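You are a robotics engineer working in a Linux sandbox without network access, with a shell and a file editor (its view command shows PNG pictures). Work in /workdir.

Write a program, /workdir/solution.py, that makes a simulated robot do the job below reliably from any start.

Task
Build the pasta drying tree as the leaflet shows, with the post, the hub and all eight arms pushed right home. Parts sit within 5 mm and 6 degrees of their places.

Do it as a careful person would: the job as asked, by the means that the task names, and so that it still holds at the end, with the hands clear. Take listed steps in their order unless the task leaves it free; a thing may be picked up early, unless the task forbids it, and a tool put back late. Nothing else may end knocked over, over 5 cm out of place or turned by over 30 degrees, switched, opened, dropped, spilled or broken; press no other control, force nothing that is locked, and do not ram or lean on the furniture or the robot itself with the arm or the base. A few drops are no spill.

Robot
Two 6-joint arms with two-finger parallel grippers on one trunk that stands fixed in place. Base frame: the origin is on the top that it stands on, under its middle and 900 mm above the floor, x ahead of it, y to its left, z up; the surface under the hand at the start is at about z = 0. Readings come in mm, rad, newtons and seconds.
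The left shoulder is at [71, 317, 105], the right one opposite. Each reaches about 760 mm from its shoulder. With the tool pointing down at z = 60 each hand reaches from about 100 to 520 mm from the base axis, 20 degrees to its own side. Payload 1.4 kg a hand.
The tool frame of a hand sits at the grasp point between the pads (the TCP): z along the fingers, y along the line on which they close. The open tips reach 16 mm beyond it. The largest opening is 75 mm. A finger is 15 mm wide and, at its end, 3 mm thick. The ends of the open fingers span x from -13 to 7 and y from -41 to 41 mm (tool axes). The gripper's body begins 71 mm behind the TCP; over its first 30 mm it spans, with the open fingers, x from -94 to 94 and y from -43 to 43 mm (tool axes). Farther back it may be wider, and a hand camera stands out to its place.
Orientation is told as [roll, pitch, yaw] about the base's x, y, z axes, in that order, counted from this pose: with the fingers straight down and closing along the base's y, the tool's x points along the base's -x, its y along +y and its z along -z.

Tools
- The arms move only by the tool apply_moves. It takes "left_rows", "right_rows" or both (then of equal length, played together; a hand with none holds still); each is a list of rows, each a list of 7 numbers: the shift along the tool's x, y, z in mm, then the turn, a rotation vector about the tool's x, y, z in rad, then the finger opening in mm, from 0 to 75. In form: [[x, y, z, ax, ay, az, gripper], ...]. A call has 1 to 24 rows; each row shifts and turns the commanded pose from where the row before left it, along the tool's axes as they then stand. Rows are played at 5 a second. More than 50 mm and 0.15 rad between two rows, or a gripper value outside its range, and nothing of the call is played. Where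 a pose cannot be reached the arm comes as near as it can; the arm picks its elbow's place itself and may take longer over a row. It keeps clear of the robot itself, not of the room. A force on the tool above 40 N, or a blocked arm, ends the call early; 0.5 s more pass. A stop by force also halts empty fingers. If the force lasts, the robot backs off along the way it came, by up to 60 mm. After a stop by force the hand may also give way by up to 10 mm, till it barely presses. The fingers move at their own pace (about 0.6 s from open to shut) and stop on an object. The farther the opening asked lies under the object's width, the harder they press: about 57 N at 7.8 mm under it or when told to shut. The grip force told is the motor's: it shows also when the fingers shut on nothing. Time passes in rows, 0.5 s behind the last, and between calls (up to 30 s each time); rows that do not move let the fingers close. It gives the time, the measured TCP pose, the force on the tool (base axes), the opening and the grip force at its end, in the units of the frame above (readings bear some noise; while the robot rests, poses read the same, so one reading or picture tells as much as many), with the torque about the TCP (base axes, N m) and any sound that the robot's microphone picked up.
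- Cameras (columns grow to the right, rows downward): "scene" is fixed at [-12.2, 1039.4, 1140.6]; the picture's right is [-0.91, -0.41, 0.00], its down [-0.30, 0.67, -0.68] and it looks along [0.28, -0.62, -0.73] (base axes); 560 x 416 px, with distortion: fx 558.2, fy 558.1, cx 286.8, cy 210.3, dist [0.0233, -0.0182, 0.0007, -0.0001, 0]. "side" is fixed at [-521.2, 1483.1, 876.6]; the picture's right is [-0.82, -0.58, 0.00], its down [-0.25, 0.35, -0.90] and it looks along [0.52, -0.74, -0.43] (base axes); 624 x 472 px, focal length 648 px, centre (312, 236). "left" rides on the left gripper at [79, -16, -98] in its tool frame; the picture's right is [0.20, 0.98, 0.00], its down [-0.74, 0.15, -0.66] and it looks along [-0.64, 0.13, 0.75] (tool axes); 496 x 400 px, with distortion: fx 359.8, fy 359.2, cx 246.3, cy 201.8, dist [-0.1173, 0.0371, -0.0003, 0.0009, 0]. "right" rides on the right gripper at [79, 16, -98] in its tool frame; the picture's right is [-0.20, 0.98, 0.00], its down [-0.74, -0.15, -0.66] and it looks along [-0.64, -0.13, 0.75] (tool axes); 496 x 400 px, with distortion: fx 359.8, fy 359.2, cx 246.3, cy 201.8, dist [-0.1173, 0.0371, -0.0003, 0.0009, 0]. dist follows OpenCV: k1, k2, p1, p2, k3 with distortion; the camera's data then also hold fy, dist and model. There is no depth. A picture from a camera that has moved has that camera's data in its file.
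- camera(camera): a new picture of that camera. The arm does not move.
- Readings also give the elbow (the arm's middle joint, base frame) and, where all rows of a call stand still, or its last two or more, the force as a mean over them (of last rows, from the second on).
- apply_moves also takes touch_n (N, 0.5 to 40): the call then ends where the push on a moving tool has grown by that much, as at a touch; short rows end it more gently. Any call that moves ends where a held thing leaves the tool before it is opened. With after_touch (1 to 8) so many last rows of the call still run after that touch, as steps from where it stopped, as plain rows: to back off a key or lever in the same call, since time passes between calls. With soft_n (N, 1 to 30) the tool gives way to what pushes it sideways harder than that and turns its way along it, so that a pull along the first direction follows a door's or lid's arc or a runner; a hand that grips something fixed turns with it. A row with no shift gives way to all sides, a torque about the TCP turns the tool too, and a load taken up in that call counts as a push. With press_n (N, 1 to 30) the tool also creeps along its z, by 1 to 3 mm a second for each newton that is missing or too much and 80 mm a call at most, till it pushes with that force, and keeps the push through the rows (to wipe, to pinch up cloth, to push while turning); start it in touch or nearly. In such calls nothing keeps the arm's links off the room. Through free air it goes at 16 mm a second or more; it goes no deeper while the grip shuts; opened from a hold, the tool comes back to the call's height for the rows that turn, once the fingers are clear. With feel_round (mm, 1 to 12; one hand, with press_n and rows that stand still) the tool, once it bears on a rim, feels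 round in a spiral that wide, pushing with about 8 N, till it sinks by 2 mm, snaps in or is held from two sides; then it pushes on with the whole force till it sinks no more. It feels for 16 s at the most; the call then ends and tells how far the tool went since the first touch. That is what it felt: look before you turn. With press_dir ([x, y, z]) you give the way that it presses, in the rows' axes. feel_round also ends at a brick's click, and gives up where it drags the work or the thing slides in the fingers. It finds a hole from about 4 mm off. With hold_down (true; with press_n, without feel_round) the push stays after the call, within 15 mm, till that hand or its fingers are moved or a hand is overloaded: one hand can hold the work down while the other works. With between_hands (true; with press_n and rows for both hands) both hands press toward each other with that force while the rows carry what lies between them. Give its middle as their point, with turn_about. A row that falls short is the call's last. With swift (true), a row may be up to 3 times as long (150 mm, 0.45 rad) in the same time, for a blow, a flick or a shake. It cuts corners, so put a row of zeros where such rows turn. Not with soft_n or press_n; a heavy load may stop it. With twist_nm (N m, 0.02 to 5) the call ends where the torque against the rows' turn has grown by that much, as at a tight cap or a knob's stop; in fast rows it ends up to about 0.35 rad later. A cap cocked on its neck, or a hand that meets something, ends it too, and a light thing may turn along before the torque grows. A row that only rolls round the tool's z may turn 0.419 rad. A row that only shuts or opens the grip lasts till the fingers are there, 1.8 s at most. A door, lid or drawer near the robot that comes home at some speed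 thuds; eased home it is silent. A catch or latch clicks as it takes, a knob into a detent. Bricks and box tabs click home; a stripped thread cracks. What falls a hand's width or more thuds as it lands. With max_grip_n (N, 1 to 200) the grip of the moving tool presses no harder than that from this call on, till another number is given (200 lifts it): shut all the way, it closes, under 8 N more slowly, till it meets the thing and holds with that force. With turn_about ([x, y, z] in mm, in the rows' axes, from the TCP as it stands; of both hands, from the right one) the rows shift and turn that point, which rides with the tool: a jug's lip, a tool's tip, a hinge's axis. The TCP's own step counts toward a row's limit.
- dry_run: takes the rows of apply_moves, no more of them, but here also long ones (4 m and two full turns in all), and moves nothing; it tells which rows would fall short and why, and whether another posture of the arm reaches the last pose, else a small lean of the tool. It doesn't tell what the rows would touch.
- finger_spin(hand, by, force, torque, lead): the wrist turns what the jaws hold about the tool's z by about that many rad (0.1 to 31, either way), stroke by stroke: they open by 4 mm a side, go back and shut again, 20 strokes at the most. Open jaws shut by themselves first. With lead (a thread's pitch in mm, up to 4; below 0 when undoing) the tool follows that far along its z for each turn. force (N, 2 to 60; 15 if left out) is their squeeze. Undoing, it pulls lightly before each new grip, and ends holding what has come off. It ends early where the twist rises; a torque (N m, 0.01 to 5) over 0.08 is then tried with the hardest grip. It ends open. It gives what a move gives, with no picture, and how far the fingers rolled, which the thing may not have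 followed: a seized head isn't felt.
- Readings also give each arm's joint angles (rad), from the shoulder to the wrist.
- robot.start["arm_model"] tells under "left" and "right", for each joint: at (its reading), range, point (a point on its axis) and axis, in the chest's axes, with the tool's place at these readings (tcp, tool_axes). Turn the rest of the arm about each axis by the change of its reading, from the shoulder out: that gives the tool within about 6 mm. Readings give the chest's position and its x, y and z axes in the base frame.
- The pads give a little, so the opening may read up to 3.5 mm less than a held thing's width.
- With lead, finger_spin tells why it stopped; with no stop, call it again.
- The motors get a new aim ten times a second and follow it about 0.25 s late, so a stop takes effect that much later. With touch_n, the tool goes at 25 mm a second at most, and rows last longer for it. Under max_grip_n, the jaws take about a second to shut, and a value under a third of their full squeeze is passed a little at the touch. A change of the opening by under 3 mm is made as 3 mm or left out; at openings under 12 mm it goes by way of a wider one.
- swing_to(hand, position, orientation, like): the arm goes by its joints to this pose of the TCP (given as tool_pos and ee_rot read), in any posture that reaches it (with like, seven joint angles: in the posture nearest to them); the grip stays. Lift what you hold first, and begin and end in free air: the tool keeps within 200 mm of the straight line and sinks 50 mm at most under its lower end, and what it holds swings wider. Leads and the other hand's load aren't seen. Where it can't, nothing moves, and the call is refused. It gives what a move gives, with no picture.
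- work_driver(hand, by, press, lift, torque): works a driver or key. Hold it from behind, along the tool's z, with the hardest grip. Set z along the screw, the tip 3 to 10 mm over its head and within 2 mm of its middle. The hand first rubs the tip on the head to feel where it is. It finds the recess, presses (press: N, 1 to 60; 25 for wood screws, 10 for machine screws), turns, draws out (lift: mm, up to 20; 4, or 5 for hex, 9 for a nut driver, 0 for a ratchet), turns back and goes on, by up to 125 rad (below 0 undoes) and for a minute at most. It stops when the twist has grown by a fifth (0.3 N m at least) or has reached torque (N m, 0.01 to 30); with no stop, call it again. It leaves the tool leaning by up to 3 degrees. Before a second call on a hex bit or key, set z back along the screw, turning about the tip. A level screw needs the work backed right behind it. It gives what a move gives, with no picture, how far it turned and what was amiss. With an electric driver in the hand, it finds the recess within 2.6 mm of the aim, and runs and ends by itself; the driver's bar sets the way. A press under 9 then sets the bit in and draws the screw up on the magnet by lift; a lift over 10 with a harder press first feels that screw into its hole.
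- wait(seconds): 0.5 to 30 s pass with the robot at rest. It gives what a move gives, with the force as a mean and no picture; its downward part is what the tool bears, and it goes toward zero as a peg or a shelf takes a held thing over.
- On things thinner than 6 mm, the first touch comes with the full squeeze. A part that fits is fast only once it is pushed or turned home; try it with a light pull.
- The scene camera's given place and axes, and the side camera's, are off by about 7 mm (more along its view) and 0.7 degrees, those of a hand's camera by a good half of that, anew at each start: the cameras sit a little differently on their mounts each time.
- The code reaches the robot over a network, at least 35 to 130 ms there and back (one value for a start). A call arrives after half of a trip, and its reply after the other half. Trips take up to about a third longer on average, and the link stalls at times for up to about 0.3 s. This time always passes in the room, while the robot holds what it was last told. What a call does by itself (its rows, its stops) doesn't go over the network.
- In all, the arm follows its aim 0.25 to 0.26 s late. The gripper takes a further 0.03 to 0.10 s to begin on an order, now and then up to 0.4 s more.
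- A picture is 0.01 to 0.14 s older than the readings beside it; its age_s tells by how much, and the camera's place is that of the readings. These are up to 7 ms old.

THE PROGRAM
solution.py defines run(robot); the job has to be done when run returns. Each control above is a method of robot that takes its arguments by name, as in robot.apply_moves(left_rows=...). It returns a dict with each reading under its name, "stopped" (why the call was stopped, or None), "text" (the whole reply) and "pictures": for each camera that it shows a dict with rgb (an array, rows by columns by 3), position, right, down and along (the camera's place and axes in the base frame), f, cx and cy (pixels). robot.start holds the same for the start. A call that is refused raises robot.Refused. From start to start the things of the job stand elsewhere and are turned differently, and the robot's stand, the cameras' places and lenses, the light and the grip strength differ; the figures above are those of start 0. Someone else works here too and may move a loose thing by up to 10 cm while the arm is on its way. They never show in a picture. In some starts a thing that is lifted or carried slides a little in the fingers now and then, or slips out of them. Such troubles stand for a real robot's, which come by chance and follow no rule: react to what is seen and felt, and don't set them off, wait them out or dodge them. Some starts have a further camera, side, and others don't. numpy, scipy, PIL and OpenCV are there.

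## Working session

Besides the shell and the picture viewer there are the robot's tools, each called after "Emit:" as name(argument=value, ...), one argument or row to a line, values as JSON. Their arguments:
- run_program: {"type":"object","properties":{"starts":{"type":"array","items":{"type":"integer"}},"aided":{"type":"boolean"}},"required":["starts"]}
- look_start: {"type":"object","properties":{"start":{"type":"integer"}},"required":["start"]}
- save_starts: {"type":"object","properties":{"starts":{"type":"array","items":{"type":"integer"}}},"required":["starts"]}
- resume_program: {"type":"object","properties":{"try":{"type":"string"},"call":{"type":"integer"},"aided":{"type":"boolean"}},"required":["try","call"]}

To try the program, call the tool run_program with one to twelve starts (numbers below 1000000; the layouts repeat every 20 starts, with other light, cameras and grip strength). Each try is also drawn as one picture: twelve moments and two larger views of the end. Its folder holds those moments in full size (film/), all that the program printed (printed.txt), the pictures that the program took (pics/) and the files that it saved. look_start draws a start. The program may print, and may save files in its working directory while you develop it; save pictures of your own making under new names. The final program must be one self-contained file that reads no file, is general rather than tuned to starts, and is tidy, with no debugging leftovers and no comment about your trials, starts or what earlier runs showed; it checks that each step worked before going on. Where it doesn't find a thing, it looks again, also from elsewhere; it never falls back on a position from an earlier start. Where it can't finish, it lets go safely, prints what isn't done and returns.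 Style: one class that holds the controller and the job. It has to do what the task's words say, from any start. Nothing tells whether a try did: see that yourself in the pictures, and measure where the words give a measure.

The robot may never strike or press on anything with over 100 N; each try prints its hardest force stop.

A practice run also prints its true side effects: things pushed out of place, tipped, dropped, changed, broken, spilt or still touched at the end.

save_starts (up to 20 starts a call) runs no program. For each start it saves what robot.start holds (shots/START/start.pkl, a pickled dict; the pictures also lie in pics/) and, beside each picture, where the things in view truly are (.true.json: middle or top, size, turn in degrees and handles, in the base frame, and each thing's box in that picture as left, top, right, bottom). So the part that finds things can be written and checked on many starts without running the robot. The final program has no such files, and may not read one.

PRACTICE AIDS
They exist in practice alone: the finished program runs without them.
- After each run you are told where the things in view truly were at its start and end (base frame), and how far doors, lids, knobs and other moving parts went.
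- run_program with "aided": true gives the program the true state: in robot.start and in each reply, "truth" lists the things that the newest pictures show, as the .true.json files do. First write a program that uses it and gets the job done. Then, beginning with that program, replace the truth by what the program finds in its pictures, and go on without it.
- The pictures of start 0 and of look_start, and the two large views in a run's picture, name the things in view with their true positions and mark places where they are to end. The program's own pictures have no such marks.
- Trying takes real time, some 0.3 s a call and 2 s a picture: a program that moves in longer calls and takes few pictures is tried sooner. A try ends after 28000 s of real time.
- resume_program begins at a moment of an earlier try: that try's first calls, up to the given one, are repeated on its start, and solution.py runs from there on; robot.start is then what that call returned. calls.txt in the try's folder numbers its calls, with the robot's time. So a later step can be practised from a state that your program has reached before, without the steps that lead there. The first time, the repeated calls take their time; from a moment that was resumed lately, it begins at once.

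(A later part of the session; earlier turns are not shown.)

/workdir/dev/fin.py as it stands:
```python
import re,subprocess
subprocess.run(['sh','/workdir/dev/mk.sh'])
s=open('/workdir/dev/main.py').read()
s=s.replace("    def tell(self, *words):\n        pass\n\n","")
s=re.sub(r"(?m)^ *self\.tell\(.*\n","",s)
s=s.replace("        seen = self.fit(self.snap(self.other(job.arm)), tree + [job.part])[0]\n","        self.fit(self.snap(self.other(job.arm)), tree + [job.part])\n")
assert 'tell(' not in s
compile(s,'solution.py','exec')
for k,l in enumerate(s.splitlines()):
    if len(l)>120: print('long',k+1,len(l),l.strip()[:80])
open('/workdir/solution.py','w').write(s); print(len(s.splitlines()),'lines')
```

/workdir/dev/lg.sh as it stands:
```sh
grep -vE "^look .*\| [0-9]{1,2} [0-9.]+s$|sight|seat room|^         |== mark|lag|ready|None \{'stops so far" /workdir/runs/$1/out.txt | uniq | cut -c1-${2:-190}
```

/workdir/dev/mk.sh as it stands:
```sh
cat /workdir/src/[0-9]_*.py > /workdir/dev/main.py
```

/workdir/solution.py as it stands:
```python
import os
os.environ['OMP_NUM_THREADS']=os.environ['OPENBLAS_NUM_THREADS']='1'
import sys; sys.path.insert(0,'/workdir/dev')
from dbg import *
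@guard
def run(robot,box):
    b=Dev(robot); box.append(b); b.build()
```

Emit:
run_program(
  starts=[113,132,141,142,143,144,146,147,150,151,155,157],
  aided=true,
)

```text
start 113: the program ran to its end; ended at 1823 s after 1106 calls; force stops 0; side effects: none; picture: runs/052_start113/film.png
truly, at the start (base frame, mm): drying tree post middle [360.0, 70.0, 20.0], turned -90.0 degrees; drying tree hub middle [463.0, 324.0, 38.0], turned 91.0 degrees; drying arm middle [420.0, 444.0, 24.0], turned -90.0 degrees; drying arm middle [420.0, 488.0, 24.0], turned -90.0 degrees; drying arm middle [420.0, 532.0, 24.0], turned -90.0 degrees; drying arm middle [420.0, 576.0, 24.0], turned -90.0 degrees; drying arm middle [420.0, -6.0, 24.0], turned -90.0 degrees; drying arm middle [420.0, -50.0, 24.0], turned -90.0 degrees; drying arm middle [420.0, -94.0, 24.0], turned -90.0 degrees; drying arm middle [420.0, -138.0, 24.0], turned -90.0 degrees; pasta dough piece middle [320.0, -360.0, 8.0], turned 100.0 degrees; salad spinner lid middle [658.0, -220.0, 143.0], turned to -0.0 degrees (shut 0.0, open 100.0); spinner basket middle [660.0, -220.0, 57.0], turned to 0.0 degrees (shut 0.0, open 360.0); salad spinner middle [669.0, -220.0, 70.0], turned -90.0 degrees; bean cup middle [289.0, 799.0, 35.0], turned 120.0 degrees; salad spinner crank middle [707.0, -220.0, 184.0], turned to 0.0 degrees (shut 0.0, open 360.0)
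truly, at the end (base frame, mm): drying tree post middle [364.0, 194.0, 144.0], turned 171.0 degrees; drying tree hub middle [364.0, 194.0, 284.0], turned 80.0 degrees; drying arm middle [382.0, 296.0, 277.0], turned -13.0 degrees; drying arm middle [262.0, 211.0, 277.0], turned -99.0 degrees; drying arm middle [304.0, 278.0, 277.0], turned -152.0 degrees; drying arm middle [448.0, 254.0, 277.0], turned -58.0 degrees; drying arm middle [347.0, 92.0, 277.0], turned -6.0 degrees; drying arm middle [466.0, 177.0, 277.0], turned -123.0 degrees; drying arm middle [280.0, 134.0, 277.0], turned -62.0 degrees; drying arm middle [424.0, 110.0, 277.0], turned 39.0 degrees; pasta dough piece middle [320.0, -360.0, 8.0], turned 100.0 degrees; bean cup middle [289.0, 799.0, 35.0], turned 120.0 degrees; green pastry board middle [365.0, 220.0, 12.0], turned -90.0 degrees
truly, parts that move: salad spinner lid turns from 0 (shut) to 100 (open) degrees: -0 at the start, -0 to -0 on the way, -0 at the end; spinner basket turns from 0 (shut) to 360 (open) degrees: 0 at the start, 0 to 0 on the way, 0 at the end; salad spinner crank turns from 0 (shut) to 360 (open) degrees: 0 at the start, 0 to 0 on the way, 0 at the end
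real 2620 s, cpu 422 s

start 132: the program ran to its end; ended at 1900 s after 1048 calls; force stops 0; side effects: none; picture: runs/052_start132/film.png
truly, at the start (base frame, mm): drying tree post middle [310.0, 120.0, 20.0], turned -90.0 degrees; drying tree hub middle [390.0, 415.0, 38.0], turned -90.0 degrees; drying arm middle [370.0, 494.0, 24.0], turned -90.0 degrees; drying arm middle [370.0, 538.0, 24.0], turned -90.0 degrees; drying arm middle [370.0, 582.0, 24.0], turned -90.0 degrees; drying arm middle [370.0, 626.0, 24.0], turned -90.0 degrees; drying arm middle [370.0, 44.0, 24.0], turned -90.0 degrees; drying arm middle [370.0, 0.0, 24.0], turned -90.0 degrees; drying arm middle [370.0, -44.0, 24.0], turned -90.0 degrees; drying arm middle [370.0, -88.0, 24.0], turned -90.0 degrees; pasta dough piece middle [270.0, -310.0, 8.0], turned 100.0 degrees; salad spinner lid middle [608.0, -170.0, 143.0], turned to -0.0 degrees (shut 0.0, open 100.0); bean cup middle [239.0, 849.0, 35.0], turned 120.0 degrees; spinner basket middle [610.0, -170.0, 57.0], turned to 0.0 degrees (shut 0.0, open 360.0); salad spinner middle [619.0, -170.0, 70.0], turned -90.0 degrees; salad spinner crank middle [657.0, -170.0, 184.0], turned to 0.0 degrees (shut 0.0, open 360.0)
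truly, at the end (base frame, mm): drying tree post middle [376.0, 188.0, 144.0], turned 171.0 degrees; drying tree hub middle [376.0, 188.0, 284.0], turned -99.0 degrees; drying arm middle [394.0, 289.0, 277.0], turned -13.0 degrees; drying arm middle [315.0, 271.0, 277.0], turned -151.0 degrees; drying arm middle [274.0, 204.0, 277.0], turned -98.0 degrees; drying arm middle [460.0, 248.0, 277.0], turned -57.0 degrees; drying arm middle [478.0, 172.0, 277.0], turned -102.0 degrees; drying arm middle [361.0, 86.0, 277.0], turned -5.0 degrees; drying arm middle [293.0, 127.0, 277.0], turned -61.0 degrees; drying arm middle [437.0, 104.0, 277.0], turned 39.0 degrees; pasta dough piece middle [270.0, -310.0, 8.0], turned 100.0 degrees; green pastry board middle [315.0, 270.0, 12.0], turned -90.0 degrees; bean cup middle [239.0, 849.0, 35.0], turned 120.0 degrees; drying tree foot middle [376.0, 188.0, 21.0], turned -99.0 degrees
truly, parts that move: salad spinner lid turns from 0 (shut) to 100 (open) degrees: -0 at the start, -0 to -0 on the way, -0 at the end; spinner basket turns from 0 (shut) to 360 (open) degrees: 0 at the start, 0 to 0 on the way, 0 at the end; salad spinner crank turns from 0 (shut) to 360 (open) degrees: 0 at the start, 0 to 0 on the way, 0 at the end; west bench drawer slides from 0 (shut) to 330 (open) mm: 0 at the start, 0 to 0 on the way, 0 at the end; middle bench drawer slides from 0 (shut) to 330 (open) mm: 0 at the start, 0 to 0 on the way, 0 at the end
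Setback: there is no clear way for the right arm.
real 2742 s, cpu 507 s

start 141: the program ran to its end; ended at 1726 s after 1103 calls; force stops 0; side effects: none; picture: runs/052_start141/film.png
truly, at the start (base frame, mm): drying tree post middle [360.0, 20.0, 20.0], turned -90.0 degrees; drying tree hub middle [485.0, 276.0, 38.0], turned 10.0 degrees; drying arm middle [420.0, 394.0, 24.0], turned -90.0 degrees; drying arm middle [420.0, 438.0, 24.0], turned -90.0 degrees; drying arm middle [420.0, 482.0, 24.0], turned -90.0 degrees; drying arm middle [420.0, 526.0, 24.0], turned -90.0 degrees; drying arm middle [420.0, -56.0, 24.0], turned -90.0 degrees; drying arm middle [420.0, -100.0, 24.0], turned -90.0 degrees; drying arm middle [420.0, -144.0, 24.0], turned -90.0 degrees; drying arm middle [420.0, -188.0, 24.0], turned -90.0 degrees; green pastry board middle [365.0, 170.0, 12.0], turned -90.0 degrees; drying tree foot middle [325.0, 170.0, 21.0], turned -90.0 degrees; pasta dough piece middle [320.0, -410.0, 8.0], turned 100.0 degrees; drying tree leaflet middle [640.0, 250.0, 133.0], turned -90.0 degrees; salad spinner lid middle [658.0, -270.0, 143.0], turned to -0.0 degrees (shut 0.0, open 100.0); spinner basket middle [660.0, -270.0, 57.0], turned to 0.0 degrees (shut 0.0, open 360.0)
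truly, at the end (base frame, mm): drying tree post middle [362.0, 175.0, 144.0], turned 0.0 degrees; drying tree hub middle [362.0, 176.0, 284.0], turned -1.0 degrees; drying arm middle [259.0, 179.0, 277.0], turned -88.0 degrees; drying arm middle [291.0, 250.0, 277.0], turned -144.0 degrees; drying arm middle [364.0, 279.0, 277.0], turned 23.0 degrees; drying arm middle [437.0, 247.0, 278.0], turned -49.0 degrees; drying arm middle [433.0, 100.0, 277.0], turned -130.0 degrees; drying arm middle [465.0, 174.0, 277.0], turned -115.0 degrees; drying arm middle [288.0, 104.0, 277.0], turned -53.0 degrees; drying arm middle [360.0, 73.0, 277.0], turned 22.0 degrees; pasta dough piece middle [320.0, -410.0, 8.0], turned 100.0 degrees; bean cup middle [289.0, 749.0, 35.0], turned 120.0 degrees
truly, parts that move: salad spinner lid turns from 0 (shut) to 100 (open) degrees: -0 at the start, -0 to -0 on the way, -0 at the end; spinner basket turns from 0 (shut) to 360 (open) degrees: 0 at the start, 0 to 0 on the way, 0 at the end; salad spinner crank turns from 0 (shut) to 360 (open) degrees: 0 at the start, 0 to 0 on the way, 0 at the end; middle bench drawer slides from 0 (shut) to 330 (open) mm: 0 at the start, 0 to 0 on the way, 0 at the end
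Setback: the move was stopped: stopped in row 6 (left hand): the held thing left the tool; the commanded pose is now the measured one.
Setback: the rod does not come into line.
real 2654 s, cpu 417 s

start 142: the program ran to its end; ended at 1498 s after 896 calls; force stops 0; side effects: none; picture: runs/052_start142/film.png
truly, at the start (base frame, mm): drying tree post middle [360.0, 70.0, 20.0], turned -90.0 degrees; drying tree hub middle [440.0, 365.0, 38.0], turned -90.0 degrees; drying arm middle [420.0, 444.0, 24.0], turned -90.0 degrees; drying arm middle [420.0, 488.0, 24.0], turned -90.0 degrees; drying arm middle [420.0, 532.0, 24.0], turned -90.0 degrees; drying arm middle [420.0, 576.0, 24.0], turned -90.0 degrees; drying arm middle [420.0, -6.0, 24.0], turned -90.0 degrees; drying arm middle [420.0, -50.0, 24.0], turned -90.0 degrees; drying arm middle [420.0, -94.0, 24.0], turned -90.0 degrees; drying arm middle [420.0, -138.0, 24.0], turned -90.0 degrees; pasta dough piece middle [320.0, -360.0, 8.0], turned 100.0 degrees; salad spinner lid middle [658.0, -220.0, 143.0], turned to -0.0 degrees (shut 0.0, open 100.0); spinner basket middle [660.0, -220.0, 57.0], turned to 0.0 degrees (shut 0.0, open 360.0); salad spinner middle [669.0, -220.0, 70.0], turned -90.0 degrees; bean cup middle [289.0, 799.0, 35.0], turned 120.0 degrees; salad spinner crank middle [707.0, -220.0, 184.0], turned to 0.0 degrees (shut 0.0, open 360.0)
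truly, at the end (base frame, mm): drying tree post middle [377.0, 197.0, 144.0], turned 81.0 degrees; drying tree hub middle [377.0, 197.0, 284.0], turned -99.0 degrees; drying arm middle [275.0, 214.0, 277.0], turned -92.0 degrees; drying arm middle [393.0, 299.0, 277.0], turned 15.0 degrees; drying arm middle [315.0, 280.0, 277.0], turned -151.0 degrees; drying arm middle [460.0, 259.0, 278.0], turned -56.0 degrees; drying arm middle [362.0, 95.0, 277.0], turned -5.0 degrees; drying arm middle [479.0, 182.0, 277.0], turned -122.0 degrees; drying arm middle [294.0, 136.0, 278.0], turned -61.0 degrees; drying arm middle [437.0, 114.0, 277.0], turned 39.0 degrees; pasta dough piece middle [320.0, -360.0, 8.0], turned 100.0 degrees; bean cup middle [289.0, 799.0, 35.0], turned 120.0 degrees
truly, parts that move: salad spinner lid turns from 0 (shut) to 100 (open) degrees: -0 at the start, -0 to -0 on the way, -0 at the end; spinner basket turns from 0 (shut) to 360 (open) degrees: 0 at the start, 0 to 0 on the way, 0 at the end; salad spinner crank turns from 0 (shut) to 360 (open) degrees: 0 at the start, 0 to 0 on the way, 0 at the end; mill hopper turns from 0 (shut) to 90 (open) degrees: 0 at the start, 0 to 0 on the way, 0 at the end
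real 2350 s, cpu 366 s

start 143: the program ran to its end; ended at 1666 s after 1002 calls; force stops 0; side effects: none; picture: runs/052_start143/film.png
truly, at the start (base frame, mm): drying tree post middle [360.0, 120.0, 20.0], turned -90.0 degrees; drying tree hub middle [387.0, 424.0, 38.0], turned -157.0 degrees; drying arm middle [420.0, 494.0, 24.0], turned -90.0 degrees; drying arm middle [420.0, 538.0, 24.0], turned -90.0 degrees; drying arm middle [420.0, 582.0, 24.0], turned -90.0 degrees; drying arm middle [420.0, 626.0, 24.0], turned -90.0 degrees; drying arm middle [420.0, 44.0, 24.0], turned -90.0 degrees; drying arm middle [420.0, 0.0, 24.0], turned -90.0 degrees; drying arm middle [420.0, -44.0, 24.0], turned -90.0 degrees; drying arm middle [420.0, -88.0, 24.0], turned -90.0 degrees; pasta dough piece middle [320.0, -310.0, 8.0], turned 100.0 degrees; salad spinner lid middle [658.0, -170.0, 143.0], turned to -0.0 degrees (shut 0.0, open 100.0); spinner basket middle [660.0, -170.0, 57.0], turned to 0.0 degrees (shut 0.0, open 360.0); salad spinner middle [669.0, -170.0, 70.0], turned -90.0 degrees; salad spinner crank middle [707.0, -170.0, 184.0], turned to 0.0 degrees (shut 0.0, open 360.0); bean cup middle [289.0, 849.0, 35.0], turned 120.0 degrees
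truly, at the end (base frame, mm): drying tree post middle [378.0, 184.0, 144.0], turned 171.0 degrees; drying tree hub middle [377.0, 184.0, 284.0], turned 172.0 degrees; drying arm middle [460.0, 246.0, 277.0], turned -57.0 degrees; drying arm middle [275.0, 199.0, 277.0], turned -91.0 degrees; drying arm middle [295.0, 122.0, 277.0], turned -50.0 degrees; drying arm middle [314.0, 266.0, 278.0], turned -150.0 degrees; drying arm middle [392.0, 286.0, 277.0], turned 16.0 degrees; drying arm middle [363.0, 82.0, 277.0], turned -5.0 degrees; drying arm middle [480.0, 171.0, 277.0], turned 106.0 degrees; drying arm middle [440.0, 102.0, 277.0], turned 41.0 degrees; pasta dough piece middle [320.0, -310.0, 8.0], turned 100.0 degrees; green pastry board middle [365.0, 270.0, 12.0], turned -90.0 degrees
truly, parts that move: salad spinner lid turns from 0 (shut) to 100 (open) degrees: -0 at the start, -0 to -0 on the way, -0 at the end; spinner basket turns from 0 (shut) to 360 (open) degrees: 0 at the start, 0 to 0 on the way, 0 at the end; salad spinner crank turns from 0 (shut) to 360 (open) degrees: 0 at the start, 0 to 0 on the way, 0 at the end
real 2526 s, cpu 399 s

start 144: the program ran to its end; ended at 1508 s after 925 calls; force stops 0; side effects: none; picture: runs/052_start144/film.png
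truly, at the start (base frame, mm): drying tree post middle [360.0, 70.0, 20.0], turned -90.0 degrees; drying tree hub middle [468.0, 355.0, 38.0], turned 105.0 degrees; drying arm middle [420.0, 444.0, 24.0], turned -90.0 degrees; drying arm middle [420.0, 488.0, 24.0], turned -90.0 degrees; drying arm middle [420.0, 532.0, 24.0], turned -90.0 degrees; drying arm middle [420.0, 576.0, 24.0], turned -90.0 degrees; drying arm middle [420.0, -6.0, 24.0], turned -90.0 degrees; drying arm middle [420.0, -50.0, 24.0], turned -90.0 degrees; drying arm middle [420.0, -94.0, 24.0], turned -90.0 degrees; drying arm middle [420.0, -138.0, 24.0], turned -90.0 degrees; pasta dough piece middle [320.0, -360.0, 8.0], turned 100.0 degrees; bean cup middle [289.0, 799.0, 35.0], turned 120.0 degrees; salad spinner lid middle [658.0, -220.0, 143.0], turned to -0.0 degrees (shut 0.0, open 100.0); spinner basket middle [660.0, -220.0, 57.0], turned to 0.0 degrees (shut 0.0, open 360.0); salad spinner middle [669.0, -220.0, 70.0], turned -90.0 degrees; salad spinner crank middle [707.0, -220.0, 184.0], turned to 0.0 degrees (shut 0.0, open 360.0)
truly, at the end (base frame, mm): drying tree post middle [385.0, 191.0, 144.0], turned -99.0 degrees; drying tree hub middle [385.0, 191.0, 284.0], turned 171.0 degrees; drying arm middle [468.0, 252.0, 277.0], turned -57.0 degrees; drying arm middle [283.0, 208.0, 277.0], turned -96.0 degrees; drying arm middle [324.0, 275.0, 278.0], turned -150.0 degrees; drying arm middle [402.0, 293.0, 277.0], turned 14.0 degrees; drying arm middle [369.0, 90.0, 277.0], turned -6.0 degrees; drying arm middle [487.0, 175.0, 277.0], turned -123.0 degrees; drying arm middle [302.0, 131.0, 277.0], turned -62.0 degrees; drying arm middle [445.0, 108.0, 277.0], turned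 39.0 degrees; pasta dough piece middle [320.0, -360.0, 8.0], turned 100.0 degrees; bean cup middle [289.0, 799.0, 35.0], turned 120.0 degrees; green pastry board middle [365.0, 220.0, 12.0], turned -90.0 degrees; drying tree foot middle [385.0, 192.0, 21.0], turned -99.0 degrees
truly, parts that move: salad spinner lid turns from 0 (shut) to 100 (open) degrees: -0 at the start, -0 to -0 on the way, -0 at the end; spinner basket turns from 0 (shut) to 360 (open) degrees: 0 at the start, 0 to 0 on the way, 0 at the end; salad spinner crank turns from 0 (shut) to 360 (open) degrees: 0 at the start, 0 to 0 on the way, 0 at the end
real 2401 s, cpu 379 s

start 146: the program ran to its end; ended at 1706 s after 1033 calls; force stops 0; side effects: none; picture: runs/052_start146/film.png
truly, at the start (base frame, mm): drying tree post middle [360.0, 20.0, 20.0], turned -90.0 degrees; drying tree hub middle [440.0, 315.0, 38.0], turned -90.0 degrees; drying arm middle [420.0, 394.0, 24.0], turned -90.0 degrees; drying arm middle [420.0, 438.0, 24.0], turned -90.0 degrees; drying arm middle [420.0, 482.0, 24.0], turned -90.0 degrees; drying arm middle [420.0, 526.0, 24.0], turned -90.0 degrees; drying arm middle [420.0, -56.0, 24.0], turned -90.0 degrees; drying arm middle [420.0, -100.0, 24.0], turned -90.0 degrees; drying arm middle [420.0, -144.0, 24.0], turned -90.0 degrees; drying arm middle [420.0, -188.0, 24.0], turned -90.0 degrees; green pastry board middle [365.0, 170.0, 12.0], turned -90.0 degrees; drying tree foot middle [325.0, 170.0, 21.0], turned -90.0 degrees; pasta dough piece middle [320.0, -410.0, 8.0], turned 100.0 degrees; drying tree leaflet middle [640.0, 250.0, 133.0], turned -90.0 degrees; salad spinner lid middle [658.0, -270.0, 143.0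], turned to -0.0 degrees (shut 0.0, open 100.0); spinner basket middle [660.0, -270.0, 57.0], turned to 0.0 degrees (shut 0.0, open 360.0)
truly, at the end (base frame, mm): drying tree post middle [370.0, 151.0, 144.0], turned -9.0 degrees; drying tree hub middle [370.0, 151.0, 284.0], turned -99.0 degrees; drying arm middle [453.0, 213.0, 277.0], turned -56.0 degrees; drying arm middle [268.0, 167.0, 277.0], turned -95.0 degrees; drying arm middle [308.0, 234.0, 277.0], turned -150.0 degrees; drying arm middle [386.0, 253.0, 277.0], turned 15.0 degrees; drying arm middle [353.0, 50.0, 277.0], turned -7.0 degrees; drying arm middle [472.0, 135.0, 277.0], turned 105.0 degrees; drying arm middle [430.0, 67.0, 277.0], turned 38.0 degrees; drying arm middle [286.0, 91.0, 278.0], turned -62.0 degrees; pasta dough piece middle [320.0, -410.0, 8.0], turned 100.0 degrees; bean cup middle [289.0, 749.0, 35.0], turned 120.0 degrees
truly, parts that move: salad spinner lid turns from 0 (shut) to 100 (open) degrees: -0 at the start, -0 to -0 on the way, -0 at the end; spinner basket turns from 0 (shut) to 360 (open) degrees: 0 at the start, 0 to 0 on the way, 0 at the end; salad spinner crank turns from 0 (shut) to 360 (open) degrees: 0 at the start, 0 to 0 on the way, 0 at the end
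real 2579 s, cpu 402 s

start 147: the program ran to its end; ended at 1592 s after 987 calls; force stops 0; side effects: none; picture: runs/052_start147/film.png
truly, at the start (base frame, mm): drying tree post middle [360.0, 70.0, 20.0], turned -90.0 degrees; drying tree hub middle [474.0, 349.0, 38.0], turned -21.0 degrees; drying arm middle [420.0, 444.0, 24.0], turned -90.0 degrees; drying arm middle [420.0, 488.0, 24.0], turned -90.0 degrees; drying arm middle [420.0, 532.0, 24.0], turned -90.0 degrees; drying arm middle [420.0, 576.0, 24.0], turned -90.0 degrees; drying arm middle [420.0, -6.0, 24.0], turned -90.0 degrees; drying arm middle [420.0, -50.0, 24.0], turned -90.0 degrees; drying arm middle [420.0, -94.0, 24.0], turned -90.0 degrees; drying arm middle [420.0, -138.0, 24.0], turned -90.0 degrees; pasta dough piece middle [320.0, -360.0, 8.0], turned 100.0 degrees; salad spinner lid middle [658.0, -220.0, 143.0], turned to -0.0 degrees (shut 0.0, open 100.0); spinner basket middle [660.0, -220.0, 57.0], turned to 0.0 degrees (shut 0.0, open 360.0); salad spinner middle [669.0, -220.0, 70.0], turned -90.0 degrees; bean cup middle [289.0, 799.0, 35.0], turned 120.0 degrees; salad spinner crank middle [707.0, -220.0, 184.0], turned to 0.0 degrees (shut 0.0, open 360.0)
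truly, at the end (base frame, mm): drying tree post middle [384.0, 194.0, 144.0], turned -101.0 degrees; drying tree hub middle [384.0, 195.0, 284.0], turned -11.0 degrees; drying arm middle [282.0, 214.0, 277.0], turned -97.0 degrees; drying arm middle [325.0, 279.0, 277.0], turned -152.0 degrees; drying arm middle [402.0, 296.0, 277.0], turned 13.0 degrees; drying arm middle [469.0, 253.0, 278.0], turned -58.0 degrees; drying arm middle [365.0, 93.0, 277.0], turned -7.0 degrees; drying arm middle [485.0, 176.0, 277.0], turned -124.0 degrees; drying arm middle [299.0, 136.0, 277.0], turned -63.0 degrees; drying arm middle [441.0, 109.0, 277.0], turned 37.0 degrees; pasta dough piece middle [320.0, -360.0, 8.0], turned 100.0 degrees; bean cup middle [289.0, 799.0, 35.0], turned 120.0 degrees; green pastry board middle [365.0, 220.0, 12.0], turned -90.0 degrees
truly, parts that move: salad spinner lid turns from 0 (shut) to 100 (open) degrees: -0 at the start, -0 to -0 on the way, -0 at the end; spinner basket turns from 0 (shut) to 360 (open) degrees: 0 at the start, 0 to 0 on the way, 0 at the end; salad spinner crank turns from 0 (shut) to 360 (open) degrees: 0 at the start, 0 to 0 on the way, 0 at the end; west bench drawer slides from 0 (shut) to 330 (open) mm: 0 at the start, 0 to 0 on the way, 0 at the end; middle bench drawer slides from 0 (shut) to 330 (open) mm: 0 at the start, 0 to 0 on the way, 0 at the end
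real 2501 s, cpu 392 s

start 150: the program ran to its end; ended at 1609 s after 967 calls; force stops 0; side effects: none; picture: runs/052_start150/film.png
truly, at the start (base frame, mm): drying tree post middle [360.0, 20.0, 20.0], turned -90.0 degrees; drying tree hub middle [464.0, 318.0, 38.0], turned -102.0 degrees; drying arm middle [420.0, 394.0, 24.0], turned -90.0 degrees; drying arm middle [420.0, 438.0, 24.0], turned -90.0 degrees; drying arm middle [420.0, 482.0, 24.0], turned -90.0 degrees; drying arm middle [420.0, 526.0, 24.0], turned -90.0 degrees; drying arm middle [420.0, -56.0, 24.0], turned -90.0 degrees; drying arm middle [420.0, -100.0, 24.0], turned -90.0 degrees; drying arm middle [420.0, -144.0, 24.0], turned -90.0 degrees; drying arm middle [420.0, -188.0, 24.0], turned -90.0 degrees; green pastry board middle [365.0, 170.0, 12.0], turned -90.0 degrees; drying tree foot middle [325.0, 170.0, 21.0], turned -90.0 degrees; pasta dough piece middle [320.0, -410.0, 8.0], turned 100.0 degrees; drying tree leaflet middle [640.0, 250.0, 133.0], turned -90.0 degrees; salad spinner lid middle [658.0, -270.0, 143.0], turned to -0.0 degrees (shut 0.0, open 100.0); spinner basket middle [660.0, -270.0, 57.0], turned to 0.0 degrees (shut 0.0, open 360.0)
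truly, at the end (base frame, mm): drying tree post middle [372.0, 157.0, 144.0], turned -8.0 degrees; drying tree hub middle [372.0, 157.0, 284.0], turned -98.0 degrees; drying arm middle [270.0, 171.0, 277.0], turned -94.0 degrees; drying arm middle [386.0, 259.0, 277.0], turned 15.0 degrees; drying arm middle [309.0, 239.0, 277.0], turned -150.0 degrees; drying arm middle [454.0, 221.0, 277.0], turned -55.0 degrees; drying arm middle [359.0, 55.0, 277.0], turned -4.0 degrees; drying arm middle [474.0, 144.0, 277.0], turned 106.0 degrees; drying arm middle [435.0, 76.0, 277.0], turned 41.0 degrees; drying arm middle [290.0, 94.0, 277.0], turned -60.0 degrees; pasta dough piece middle [320.0, -410.0, 8.0], turned 100.0 degrees; bean cup middle [289.0, 749.0, 35.0], turned 120.0 degrees
truly, parts that move: salad spinner lid turns from 0 (shut) to 100 (open) degrees: -0 at the start, -0 to -0 on the way, -0 at the end; spinner basket turns from 0 (shut) to 360 (open) degrees: 0 at the start, 0 to 0 on the way, 0 at the end; salad spinner crank turns from 0 (shut) to 360 (open) degrees: 0 at the start, 0 to 0 on the way, 0 at the end
real 2493 s, cpu 397 s

start 151: the program ran to its end; ended at 1614 s after 949 calls; force stops 0; side effects: none; picture: runs/052_start151/film.png
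truly, at the start (base frame, mm): drying tree post middle [360.0, 70.0, 20.0], turned -90.0 degrees; drying tree hub middle [428.0, 371.0, 38.0], turned -80.0 degrees; drying arm middle [420.0, 444.0, 24.0], turned -90.0 degrees; drying arm middle [420.0, 488.0, 24.0], turned -90.0 degrees; drying arm middle [420.0, 532.0, 24.0], turned -90.0 degrees; drying arm middle [420.0, 576.0, 24.0], turned -90.0 degrees; drying arm middle [420.0, -6.0, 24.0], turned -90.0 degrees; drying arm middle [420.0, -50.0, 24.0], turned -90.0 degrees; drying arm middle [420.0, -94.0, 24.0], turned -90.0 degrees; drying arm middle [420.0, -138.0, 24.0], turned -90.0 degrees; pasta dough piece middle [320.0, -360.0, 8.0], turned 100.0 degrees; salad spinner lid middle [658.0, -220.0, 143.0], turned to -0.0 degrees (shut 0.0, open 100.0); spinner basket middle [660.0, -220.0, 57.0], turned to 0.0 degrees (shut 0.0, open 360.0); salad spinner middle [669.0, -220.0, 70.0], turned -90.0 degrees; bean cup middle [289.0, 799.0, 35.0], turned 120.0 degrees; salad spinner crank middle [707.0, -220.0, 184.0], turned to 0.0 degrees (shut 0.0, open 360.0)
truly, at the end (base frame, mm): drying tree post middle [369.0, 184.0, 144.0], turned 171.0 degrees; drying tree hub middle [369.0, 185.0, 284.0], turned -99.0 degrees; drying arm middle [308.0, 267.0, 277.0], turned -151.0 degrees; drying arm middle [267.0, 200.0, 277.0], turned -91.0 degrees; drying arm middle [385.0, 287.0, 277.0], turned -1.0 degrees; drying arm middle [452.0, 247.0, 278.0], turned -56.0 degrees; drying arm middle [353.0, 83.0, 277.0], turned -6.0 degrees; drying arm middle [471.0, 170.0, 277.0], turned -122.0 degrees; drying arm middle [286.0, 124.0, 278.0], turned -62.0 degrees; drying arm middle [429.0, 101.0, 277.0], turned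 39.0 degrees; pasta dough piece middle [320.0, -360.0, 8.0], turned 100.0 degrees; bean cup middle [289.0, 799.0, 35.0], turned 120.0 degrees
truly, parts that move: salad spinner lid turns from 0 (shut) to 100 (open) degrees: -0 at the start, -0 to -0 on the way, -0 at the end; spinner basket turns from 0 (shut) to 360 (open) degrees: 0 at the start, 0 to 0 on the way, 0 at the end; salad spinner crank turns from 0 (shut) to 360 (open) degrees: 0 at the start, 0 to 0 on the way, 0 at the end; west bench drawer slides from 0 (shut) to 330 (open) mm: 0 at the start, 0 to 0 on the way, 0 at the end; middle bench drawer slides from 0 (shut) to 330 (open) mm: 0 at the start, 0 to 0 on the way, 0 at the end
real 2474 s, cpu 377 s

start 155: the program ran to its end; ended at 1558 s after 937 calls; force stops 0; side effects: none; picture: runs/052_start155/film.png
truly, at the start (base frame, mm): drying tree post middle [360.0, 70.0, 20.0], turned -90.0 degrees; drying tree hub middle [440.0, 365.0, 38.0], turned -90.0 degrees; drying arm middle [420.0, 444.0, 24.0], turned -90.0 degrees; drying arm middle [420.0, 488.0, 24.0], turned -90.0 degrees; drying arm middle [420.0, 532.0, 24.0], turned -90.0 degrees; drying arm middle [420.0, 576.0, 24.0], turned -90.0 degrees; drying arm middle [420.0, -6.0, 24.0], turned -90.0 degrees; drying arm middle [420.0, -50.0, 24.0], turned -90.0 degrees; drying arm middle [420.0, -94.0, 24.0], turned -90.0 degrees; drying arm middle [420.0, -138.0, 24.0], turned -90.0 degrees; pasta dough piece middle [320.0, -360.0, 8.0], turned 100.0 degrees; salad spinner lid middle [658.0, -220.0, 143.0], turned to -0.0 degrees (shut 0.0, open 100.0); spinner basket middle [660.0, -220.0, 57.0], turned to 0.0 degrees (shut 0.0, open 360.0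); salad spinner middle [669.0, -220.0, 70.0], turned -90.0 degrees; bean cup middle [289.0, 799.0, 35.0], turned 120.0 degrees; salad spinner crank middle [707.0, -220.0, 184.0], turned to 0.0 degrees (shut 0.0, open 360.0)
truly, at the end (base frame, mm): drying tree post middle [373.0, 207.0, 144.0], turned 172.0 degrees; drying tree hub middle [373.0, 208.0, 284.0], turned -98.0 degrees; drying arm middle [271.0, 223.0, 277.0], turned -97.0 degrees; drying arm middle [311.0, 290.0, 277.0], turned -150.0 degrees; drying arm middle [388.0, 309.0, 277.0], turned 15.0 degrees; drying arm middle [455.0, 270.0, 277.0], turned -56.0 degrees; drying arm middle [357.0, 106.0, 277.0], turned -6.0 degrees; drying arm middle [475.0, 191.0, 277.0], turned -123.0 degrees; drying arm middle [290.0, 147.0, 277.0], turned -61.0 degrees; drying arm middle [435.0, 125.0, 277.0], turned 40.0 degrees; pasta dough piece middle [320.0, -360.0, 8.0], turned 100.0 degrees; bean cup middle [289.0, 799.0, 35.0], turned 120.0 degrees; green pastry board middle [365.0, 220.0, 12.0], turned -90.0 degrees
truly, parts that move: salad spinner lid turns from 0 (shut) to 100 (open) degrees: -0 at the start, -0 to -0 on the way, -0 at the end; spinner basket turns from 0 (shut) to 360 (open) degrees: 0 at the start, 0 to 0 on the way, 0 at the end; salad spinner crank turns from 0 (shut) to 360 (open) degrees: 0 at the start, 0 to 0 on the way, 0 at the end
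real 2397 s, cpu 364 s

start 157: the program ran to its end; ended at 1528 s after 922 calls; force stops 0; side effects: none; picture: runs/052_start157/film.png
truly, at the start (base frame, mm): drying tree post middle [360.0, 70.0, 20.0], turned -90.0 degrees; drying tree hub middle [489.0, 337.0, 38.0], turned 93.0 degrees; drying arm middle [420.0, 444.0, 24.0], turned -90.0 degrees; drying arm middle [420.0, 488.0, 24.0], turned -90.0 degrees; drying arm middle [420.0, 532.0, 24.0], turned -90.0 degrees; drying arm middle [420.0, 576.0, 24.0], turned -90.0 degrees; drying arm middle [420.0, -6.0, 24.0], turned -90.0 degrees; drying arm middle [420.0, -50.0, 24.0], turned -90.0 degrees; drying arm middle [420.0, -94.0, 24.0], turned -90.0 degrees; drying arm middle [420.0, -138.0, 24.0], turned -90.0 degrees; pasta dough piece middle [320.0, -360.0, 8.0], turned 100.0 degrees; bean cup middle [289.0, 799.0, 35.0], turned 120.0 degrees; salad spinner lid middle [658.0, -220.0, 143.0], turned to -0.0 degrees (shut 0.0, open 100.0); spinner basket middle [660.0, -220.0, 57.0], turned to 0.0 degrees (shut 0.0, open 360.0); salad spinner middle [669.0, -220.0, 70.0], turned -90.0 degrees; salad spinner crank middle [707.0, -220.0, 184.0], turned to 0.0 degrees (shut 0.0, open 360.0)
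truly, at the end (base frame, mm): drying tree post middle [381.0, 179.0, 144.0], turned -9.0 degrees; drying tree hub middle [381.0, 179.0, 284.0], turned 81.0 degrees; drying arm middle [464.0, 240.0, 277.0], turned -57.0 degrees; drying arm middle [320.0, 262.0, 277.0], turned -151.0 degrees; drying arm middle [279.0, 195.0, 277.0], turned -95.0 degrees; drying arm middle [397.0, 281.0, 277.0], turned 14.0 degrees; drying arm middle [366.0, 77.0, 277.0], turned -6.0 degrees; drying arm middle [483.0, 164.0, 277.0], turned -122.0 degrees; drying arm middle [297.0, 119.0, 277.0], turned -62.0 degrees; drying arm middle [443.0, 96.0, 277.0], turned 40.0 degrees; pasta dough piece middle [320.0, -360.0, 8.0], turned 100.0 degrees; bean cup middle [289.0, 799.0, 35.0], turned 120.0 degrees; green pastry board middle [365.0, 220.0, 12.0], turned -90.0 degrees
truly, parts that move: salad spinner lid turns from 0 (shut) to 100 (open) degrees: -0 at the start, -0 to -0 on the way, -0 at the end; spinner basket turns from 0 (shut) to 360 (open) degrees: 0 at the start, 0 to 0 on the way, 0 at the end; salad spinner crank turns from 0 (shut) to 360 (open) degrees: 0 at the start, 0 to 0 on the way, 0 at the end
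real 2395 s, cpu 372 s
```

```bash
cd /workdir && python dev/fin.py && cp solution.py dev/final_v5.py && wc solution.py && python -c "import ast;ast.parse(open('solution.py').read())" && grep -n "tell\|truth\|debug\|TODO" solution.py | head -20
```

```text
1844 lines
 1844 11939 96548 solution.py
398:        """A picture with its lens. The fingers are grey, so the first pictures of them tell the
783:        elif part is self.foot:  # one picture may show too little of its socket to tell its turn
1085:        """Tries ways to these joint angles till the robot accepts one, and tells whether it did."""
1205:        same. The hub's holes don't tell how its socket is turned, so it has a row for each case."""
1581:        """Pushes the part past the rim, then home, and tells whether it is well in. How deep it
1792:        """Runs a step. If that goes wrong, it tells so and clears up."""
```

```bash
cd /workdir && cat tmp/meas.py && cat tmp/m048.py | head -40 && sh dev/lg.sh 052_start141 | head -120
```

```text
"""distance of each rod's middle from the undrooped axis of its hole, from true end poses"""
import numpy as np
def meas(n,h,y,R):
    d=np.array(R,float)-h; r=np.hypot(d[:,0],d[:,1]); az=(np.degrees(np.arctan2(d[:,1],d[:,0]))-y+22.5)%45-22.5
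    nom=np.array([40+63*np.sin(np.radians(82)),18.4+63*np.cos(np.radians(82))-30]); side=np.radians(az)*r
    off=np.sqrt((r-nom[0])**2+side**2+(d[:,2]-nom[1])**2)
    print(n,'r %.1f-%.1f'%(r.min(),r.max()),'side',' '.join('%+.1f'%s for s in side),'| worst middle %.1f'%off.max())
import numpy as np, meas as M
def meas(n,h,y,R):
    M.meas(n,h,y,R)
    d=np.array(R,float)-h; r=np.hypot(d[:,0],d[:,1]); az=(np.degrees(np.arctan2(d[:,1],d[:,0]))-y+22.5)%45-22.5
    off=np.sqrt((r-102.39)**2+(np.radians(az)*r)**2+(d[:,2]+2.83)**2); print('      exact %.2f  angle %.1f'%(off.max(),np.degrees(off.max()/75)))
meas(224,[384,192,284],171,[[466,253,277],[322,274,277],[282,208,277],[401,293,277],[368,90,277],[485,174,277],[300,131,277],[444,108,277]])
meas(225,[384,193,284],82,[[466,255,277],[321,274,277],[399,295,277],[282,208,277],[369,91,277],[486,179,277],[302,130,277],[445,110,277]])
meas(226,[371,151,284],-99,[[454,212,277],[388,252,277],[310,234,277],[269,167,277],[355,49,277],[473,135,277],[288,90,277],[432,67,277]])
meas(227,[375,191,284],-10,[[459,252,277],[274,208,277],[314,275,278],[393,293,277],[359,89,277],[477,174,277],[292,131,277],[435,107,277]])
meas(228,[378,192,284],-10,[[396,294,277],[276,211,277],[463,250,277],[318,277,277],[479,171,277],[360,90,277],[294,132,277],[437,108,277]])
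meas(229,[366,200,284],-99,[[449,260,278],[468,185,277],[382,301,277],[281,139,277],[264,215,277],[348,98,277],[304,282,277],[426,116,277]])
meas(230,[362,160,284],-98,[[260,174,277],[299,241,277],[377,262,277],[445,222,278],[348,58,277],[464,145,277],[424,78,277],[279,98,277]])
meas(231,[366,196,284],-99,[[305,279,277],[381,299,277],[264,212,277],[450,257,278],[350,95,277],[468,179,277],[283,135,277],[427,113,277]])
meas(232,[365,186,284],170,[[305,270,277],[280,127,277],[263,203,277],[450,245,278],[383,288,277],[347,84,277],[466,167,277],[425,102,277]])
meas(233,[365,197,284],81,[[381,299,277],[303,280,277],[448,259,277],[263,213,277],[349,96,277],[467,181,277],[425,114,277],[282,136,277]])
meas(234,[369,207,284],173,[[450,271,277],[287,144,277],[383,309,277],[306,288,278],[267,220,277],[358,104,277],[471,193,277],[433,126,277]])
meas(235,[373,203,284],-99,[[389,304,277],[312,285,277],[271,217,277],[456,265,278],[358,101,277],[475,187,277],[291,141,277],[434,120,277]])
meas(212,[368,192,284],-97,[[303,272,277],[266,205,277],[287,129,277],[448,257,278],[381,294,277],[356,90,277],[471,182,277],[431,110,277]])
meas(214,[371,204,284],172,[[454,265,277],[310,287,277],[387,306,277],[287,143,277],[269,220,277],[355,102,277],[473,187,277],[432,120,277]])
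meas(218,[376,206,284],-8,[[458,268,277],[315,289,277],[392,308,277],[436,122,277],[274,221,277],[361,104,277],[478,191,277],[293,144,277]])
job post 1 [367.23  23.98  21.27] place 0 left [  6.5   0.  -15. ] [-0.79  0.   -0.61] direct 18.9
look 29 l foot:0.5 post:0.7 hub:0.6 rod10:0.5   | 1-foot 0 1.7s
   ! 33 stopped in row 6 (left hand): the held thing left the tool; the commanded pose is now the measured one {'stopped in row 6 (left hand)': 'the held thing left the tool; the commanded p
Setback: the move was stopped: stopped in row 6 (left hand): the held thing left the tool; the commanded pose is now the measured one.
job post 1 [367.53  25.7   21.55] place 0 left [  6.5   0.  -15. ] [-0.79  0.   -0.61] direct 19.4
look 45 l post:0.7 hub:0.7 rod9:0.5 rod10:0.5  ABSENT ['foot'] | 3-foot 0-foot 3.9s
   TRUE new place drying tree foot [362.0, 176.0, 21.0] -90.0 0
   inspect 0 2 1.0 0.56 0
job hub 2 [492.   281.4    7.72] place 1 left [ 0.  0. 53.] [ 0.77  0.   -0.64] direct 32.8
   socket 0.01986118994261088
   inspect 1 1 0.8 0.59 0
job rod 5 [426.83 400.21  24.97] place 6 left [5. 0. 0.] [-0.71  0.   -0.71] direct 23.7
look 132 l rod4:0.9 rod5:0.9  ABSENT ['rod3'] | 4-rod3 0-rod3 1.7s
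look 137 l rod3:0.9 rod4:0.9 rod5:1.0  ABSENT ['rod6'] | 2-rod6 0-rod6 1.7s
   inspect 6 2 2.1 0.54 0
job rod 9 [427.99 -95.15  24.27] place 2 right [ 5.  0. 36.] [-1.  0.  0.] direct 19.0
   inspect 2 2 -0.7 0.53 0
job rod 3 [426.19 488.26  25.44] place 4 left [ 5.  0. 24.] [-0.87  0.   -0.5 ] direct 22.9
   inspect 4 2 1.4 0.64 0
job rod 8 [ 428.39 -183.32   23.84] place 8 right [ 5.  0. 12.] [-0.71  0.   -0.71] direct 23.2
   inspect 8 2 0.9 0.45 0
job rod 10 [427.98 -51.06  24.29] place 9 right [ 5.  0. 24.] [-0.99  0.    0.13] direct 16.7
Setback: the rod does not come into line.
   inspect 9 2 0.5 0.58 0
job rod 4 [426.2  443.82  25.19] place 5 left [ 5.  0. 12.] [-0.71  0.   -0.71] direct 23.4
look 419 r foot:1.1 hub:0.9 rod3:1.3 rod4:1.4 rod5:1.3 rod8:0.6 rod9:2.5 rod10:1.0   | 20-rod9 9 2.7s
   inspect 5 2 0.5 0.51 0
job rod 7 [ 428.37 -139.11   23.97] place 7 right [ 5.  0. 36.] [-0.71  0.   -0.71] direct 23.4
   SLID [(7, -18)]
look 460 l foot:17.1 post:18.4 hub:20.2 rod7:33.6 rod8:20.6   | 10-post,hub,rod8,foot 12-post,hub,rod8,foot 37 9.5s
   SLID [(7, 18)]
look 464 l foot:0.3 hub:0.8 rod7:17.2 rod8:1.0 rod10:0.9   | 7 7 3.6s
   inspect 7 2 0.5 0.46 0
job rod 6 [426.11 532.04  25.01] place 3 left [ 5.  0. 12.] [-0.97  0.    0.26] direct 18.9
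   inspect 3 3 1.3 0.61 0
   inspect 2 6 -0.2 0.63 0
   inspect 3 6 1.8 0.74 0
   inspect 4 6 0.2 0.78 0
   inspect 5 6 0.2 0.47 0
   inspect 6 6 0.6 0.74 0
   inspect 7 6 0.1 0.38 0
   inspect 8 6 -0.1 0.31 0
   inspect 9 6 0.4 0.72 0
   aside [-2.13 -0.93  1.52 -3.83 -0.58 -3.53  1.67  1.06]
      TRUE -1.8 -0.4 +1.2 -3.9 -0.8 -4.6 +1.2 +1.0 hub [362. 176. 284.] -1.0
straighten 2 left 6.3 72.0 [ 0.67 -0.46 -0.59] -0.59
      TRUE -1.8 -0.4 +1.2 -3.9 -0.8 -4.6 +1.2 +1.0 hub [362. 176. 284.] -1.0
   nudge -2.14 13.9 0.0
   nudged 3 [ 0.17  0.27 -0.57] 0.26
      TRUE +2.0 -0.0 +3.0 -2.8 -0.0 -2.8 +3.0 +2.8 hub [362. 176. 284.] 0.0
   nudge 0.26 13.9 0.1
straighten 4 left 13.5 72.0 [ 0.59  0.06 -0.81] -0.58
      TRUE +2.0 -0.0 +3.0 -2.8 -0.0 -2.8 +3.0 +2.8 hub [362. 176. 284.] 0.0
   nudge 1.43 13.9 0.0
   nudged 2 [-0.43  0.04  0.28] -0.73
      TRUE +1.0 -0.0 +1.0 -2.8 -0.0 -2.8 +2.0 +2.8 hub [362. 176. 284.] 0.0
   nudge -0.73 13.9 0.1
straighten 5 left 12.0 55.0 [ 0.71 -0.32 -0.62] 0.41
      TRUE +1.0 -0.0 +1.0 -2.8 -0.0 -2.8 +2.0 +2.8 hub [362. 176. 284.] 0.0
   nudge -4.03 13.9 0.0
   nudged 2 [ 1.28  0.63 -0.48] 0.0
      TRUE +1.0 -0.0 +1.0 +2.8 -0.0 -2.8 +2.0 +2.8 hub [362. 176. 284.] 0.0
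   nudge 0.0 13.9 0.1
straighten 7 right 13.1 72.0 [ 0.44  0.47 -0.77] 0.01
      TRUE +1.0 -0.0 +1.0 +2.8 -0.0 -2.8 +2.0 +2.8 hub [362. 176. 284.] 0.0
   nudge -3.75 13.9 0.1
   nudged 0 [-1.29 -0.32 -1.3 ] 0.44
      TRUE +0.2 -1.8 -0.8 +0.3 -1.8 -0.4 +1.2 +1.0 hub [362. 176. 284.] -1.0
   nudge 0.44 13.9 0.1
straighten 8 right 13.0 72.0 [ 0.15  0.73 -0.66] -0.21
      TRUE +0.2 -1.8 -0.8 +0.3 -1.8 -0.4 +1.2 +1.0 hub [362. 176. 284.] -1.0
   nudge 1.23 13.9 0.0
   nudged 1 [-1.65  0.19 -0.46] -0.32
      TRUE +0.2 -1.8 +0.2 +0.3 -1.8 -0.4 -0.8 +1.7 hub [362. 176. 284.] -1.0
   nudge -0.32 13.9 0.1
   inspect 2 6 0.2 0.62 0
   inspect 3 6 1.1 0.4 0
   inspect 4 6 0.7 0.29 0
   inspect 5 6 0.5 0.56 0
   inspect 6 6 2.2 0.52 0
   inspect 7 6 -0.1 0.3 0
   inspect 8 6 -0.3 0.43 0
   inspect 9 6 0.8 0.61 0
   aside [-0.42 -2.07 -0.59  0.24 -1.69  0.05 -0.48  1.13]
      TRUE +0.2 -1.8 +0.2 +0.3 -1.8 -0.4 -0.8 +1.7 hub [362. 176. 284.] -1.0
straighten 3 left 13.3 72.0 [ 0.66  0.17 -0.74] -0.41
      TRUE +0.2 -1.8 +0.2 +0.3 -1.8 -0.4 -0.8 +1.7 hub [362. 176. 284.] -1.0
   nudge -1.99 13.9 0.1
   nudged 1 [-1.5  -0.52  0.94] 0.11
      TRUE +0.2 +1.0 -0.8 +0.3 -1.8 -0.4 +0.2 +1.0 hub [362. 176. 284.] -1.0
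   nudge 0.11 13.9 0.1
straighten 6 left 10.4 55.0 [ 0.74 -0.24 -0.62] -0.4
      TRUE +0.2 +1.0 -0.8 +0.3 -1.8 -0.4 +0.2 +1.0 hub [362. 176. 284.] -1.0
   nudge -1.77 13.9 0.0
   nudged 1 [-1.05  0.35 -0.55] 0.0
      TRUE +0.2 +1.0 +0.2 +0.3 +1.2 -0.4 +0.2 +1.7 hub [362. 176. 284.] -1.0
   nudge 0.0 13.9 0.0
   inspect 2 9 0.2 0.45 0
   inspect 3 9 1.2 0.59 0
   inspect 4 9 1.0 0.29 0
   inspect 5 9 0.9 0.37 0
   inspect 6 9 1.3 0.41 0
   inspect 7 9 0.3 0.42 0
   inspect 8 9 0.1 0.52 0
   inspect 9 9 0.8 0.37 0
   aside [-0.22  0.02 -0.33  0.51  1.43 -0.52  0.24  1.26]
      TRUE +0.2 +1.0 +0.2 +0.3 +1.2 -0.4 +0.2 +1.7 hub [362. 176. 284.] -1.0
   aside [-0.22  0.02 -0.33  0.51  1.43 -0.52  0.24  1.26]
      TRUE +0.2 +1.0 +0.2 +0.3 +1.2 -0.4 +0.2 +1.7 hub [362. 176. 284.] -1.0
```

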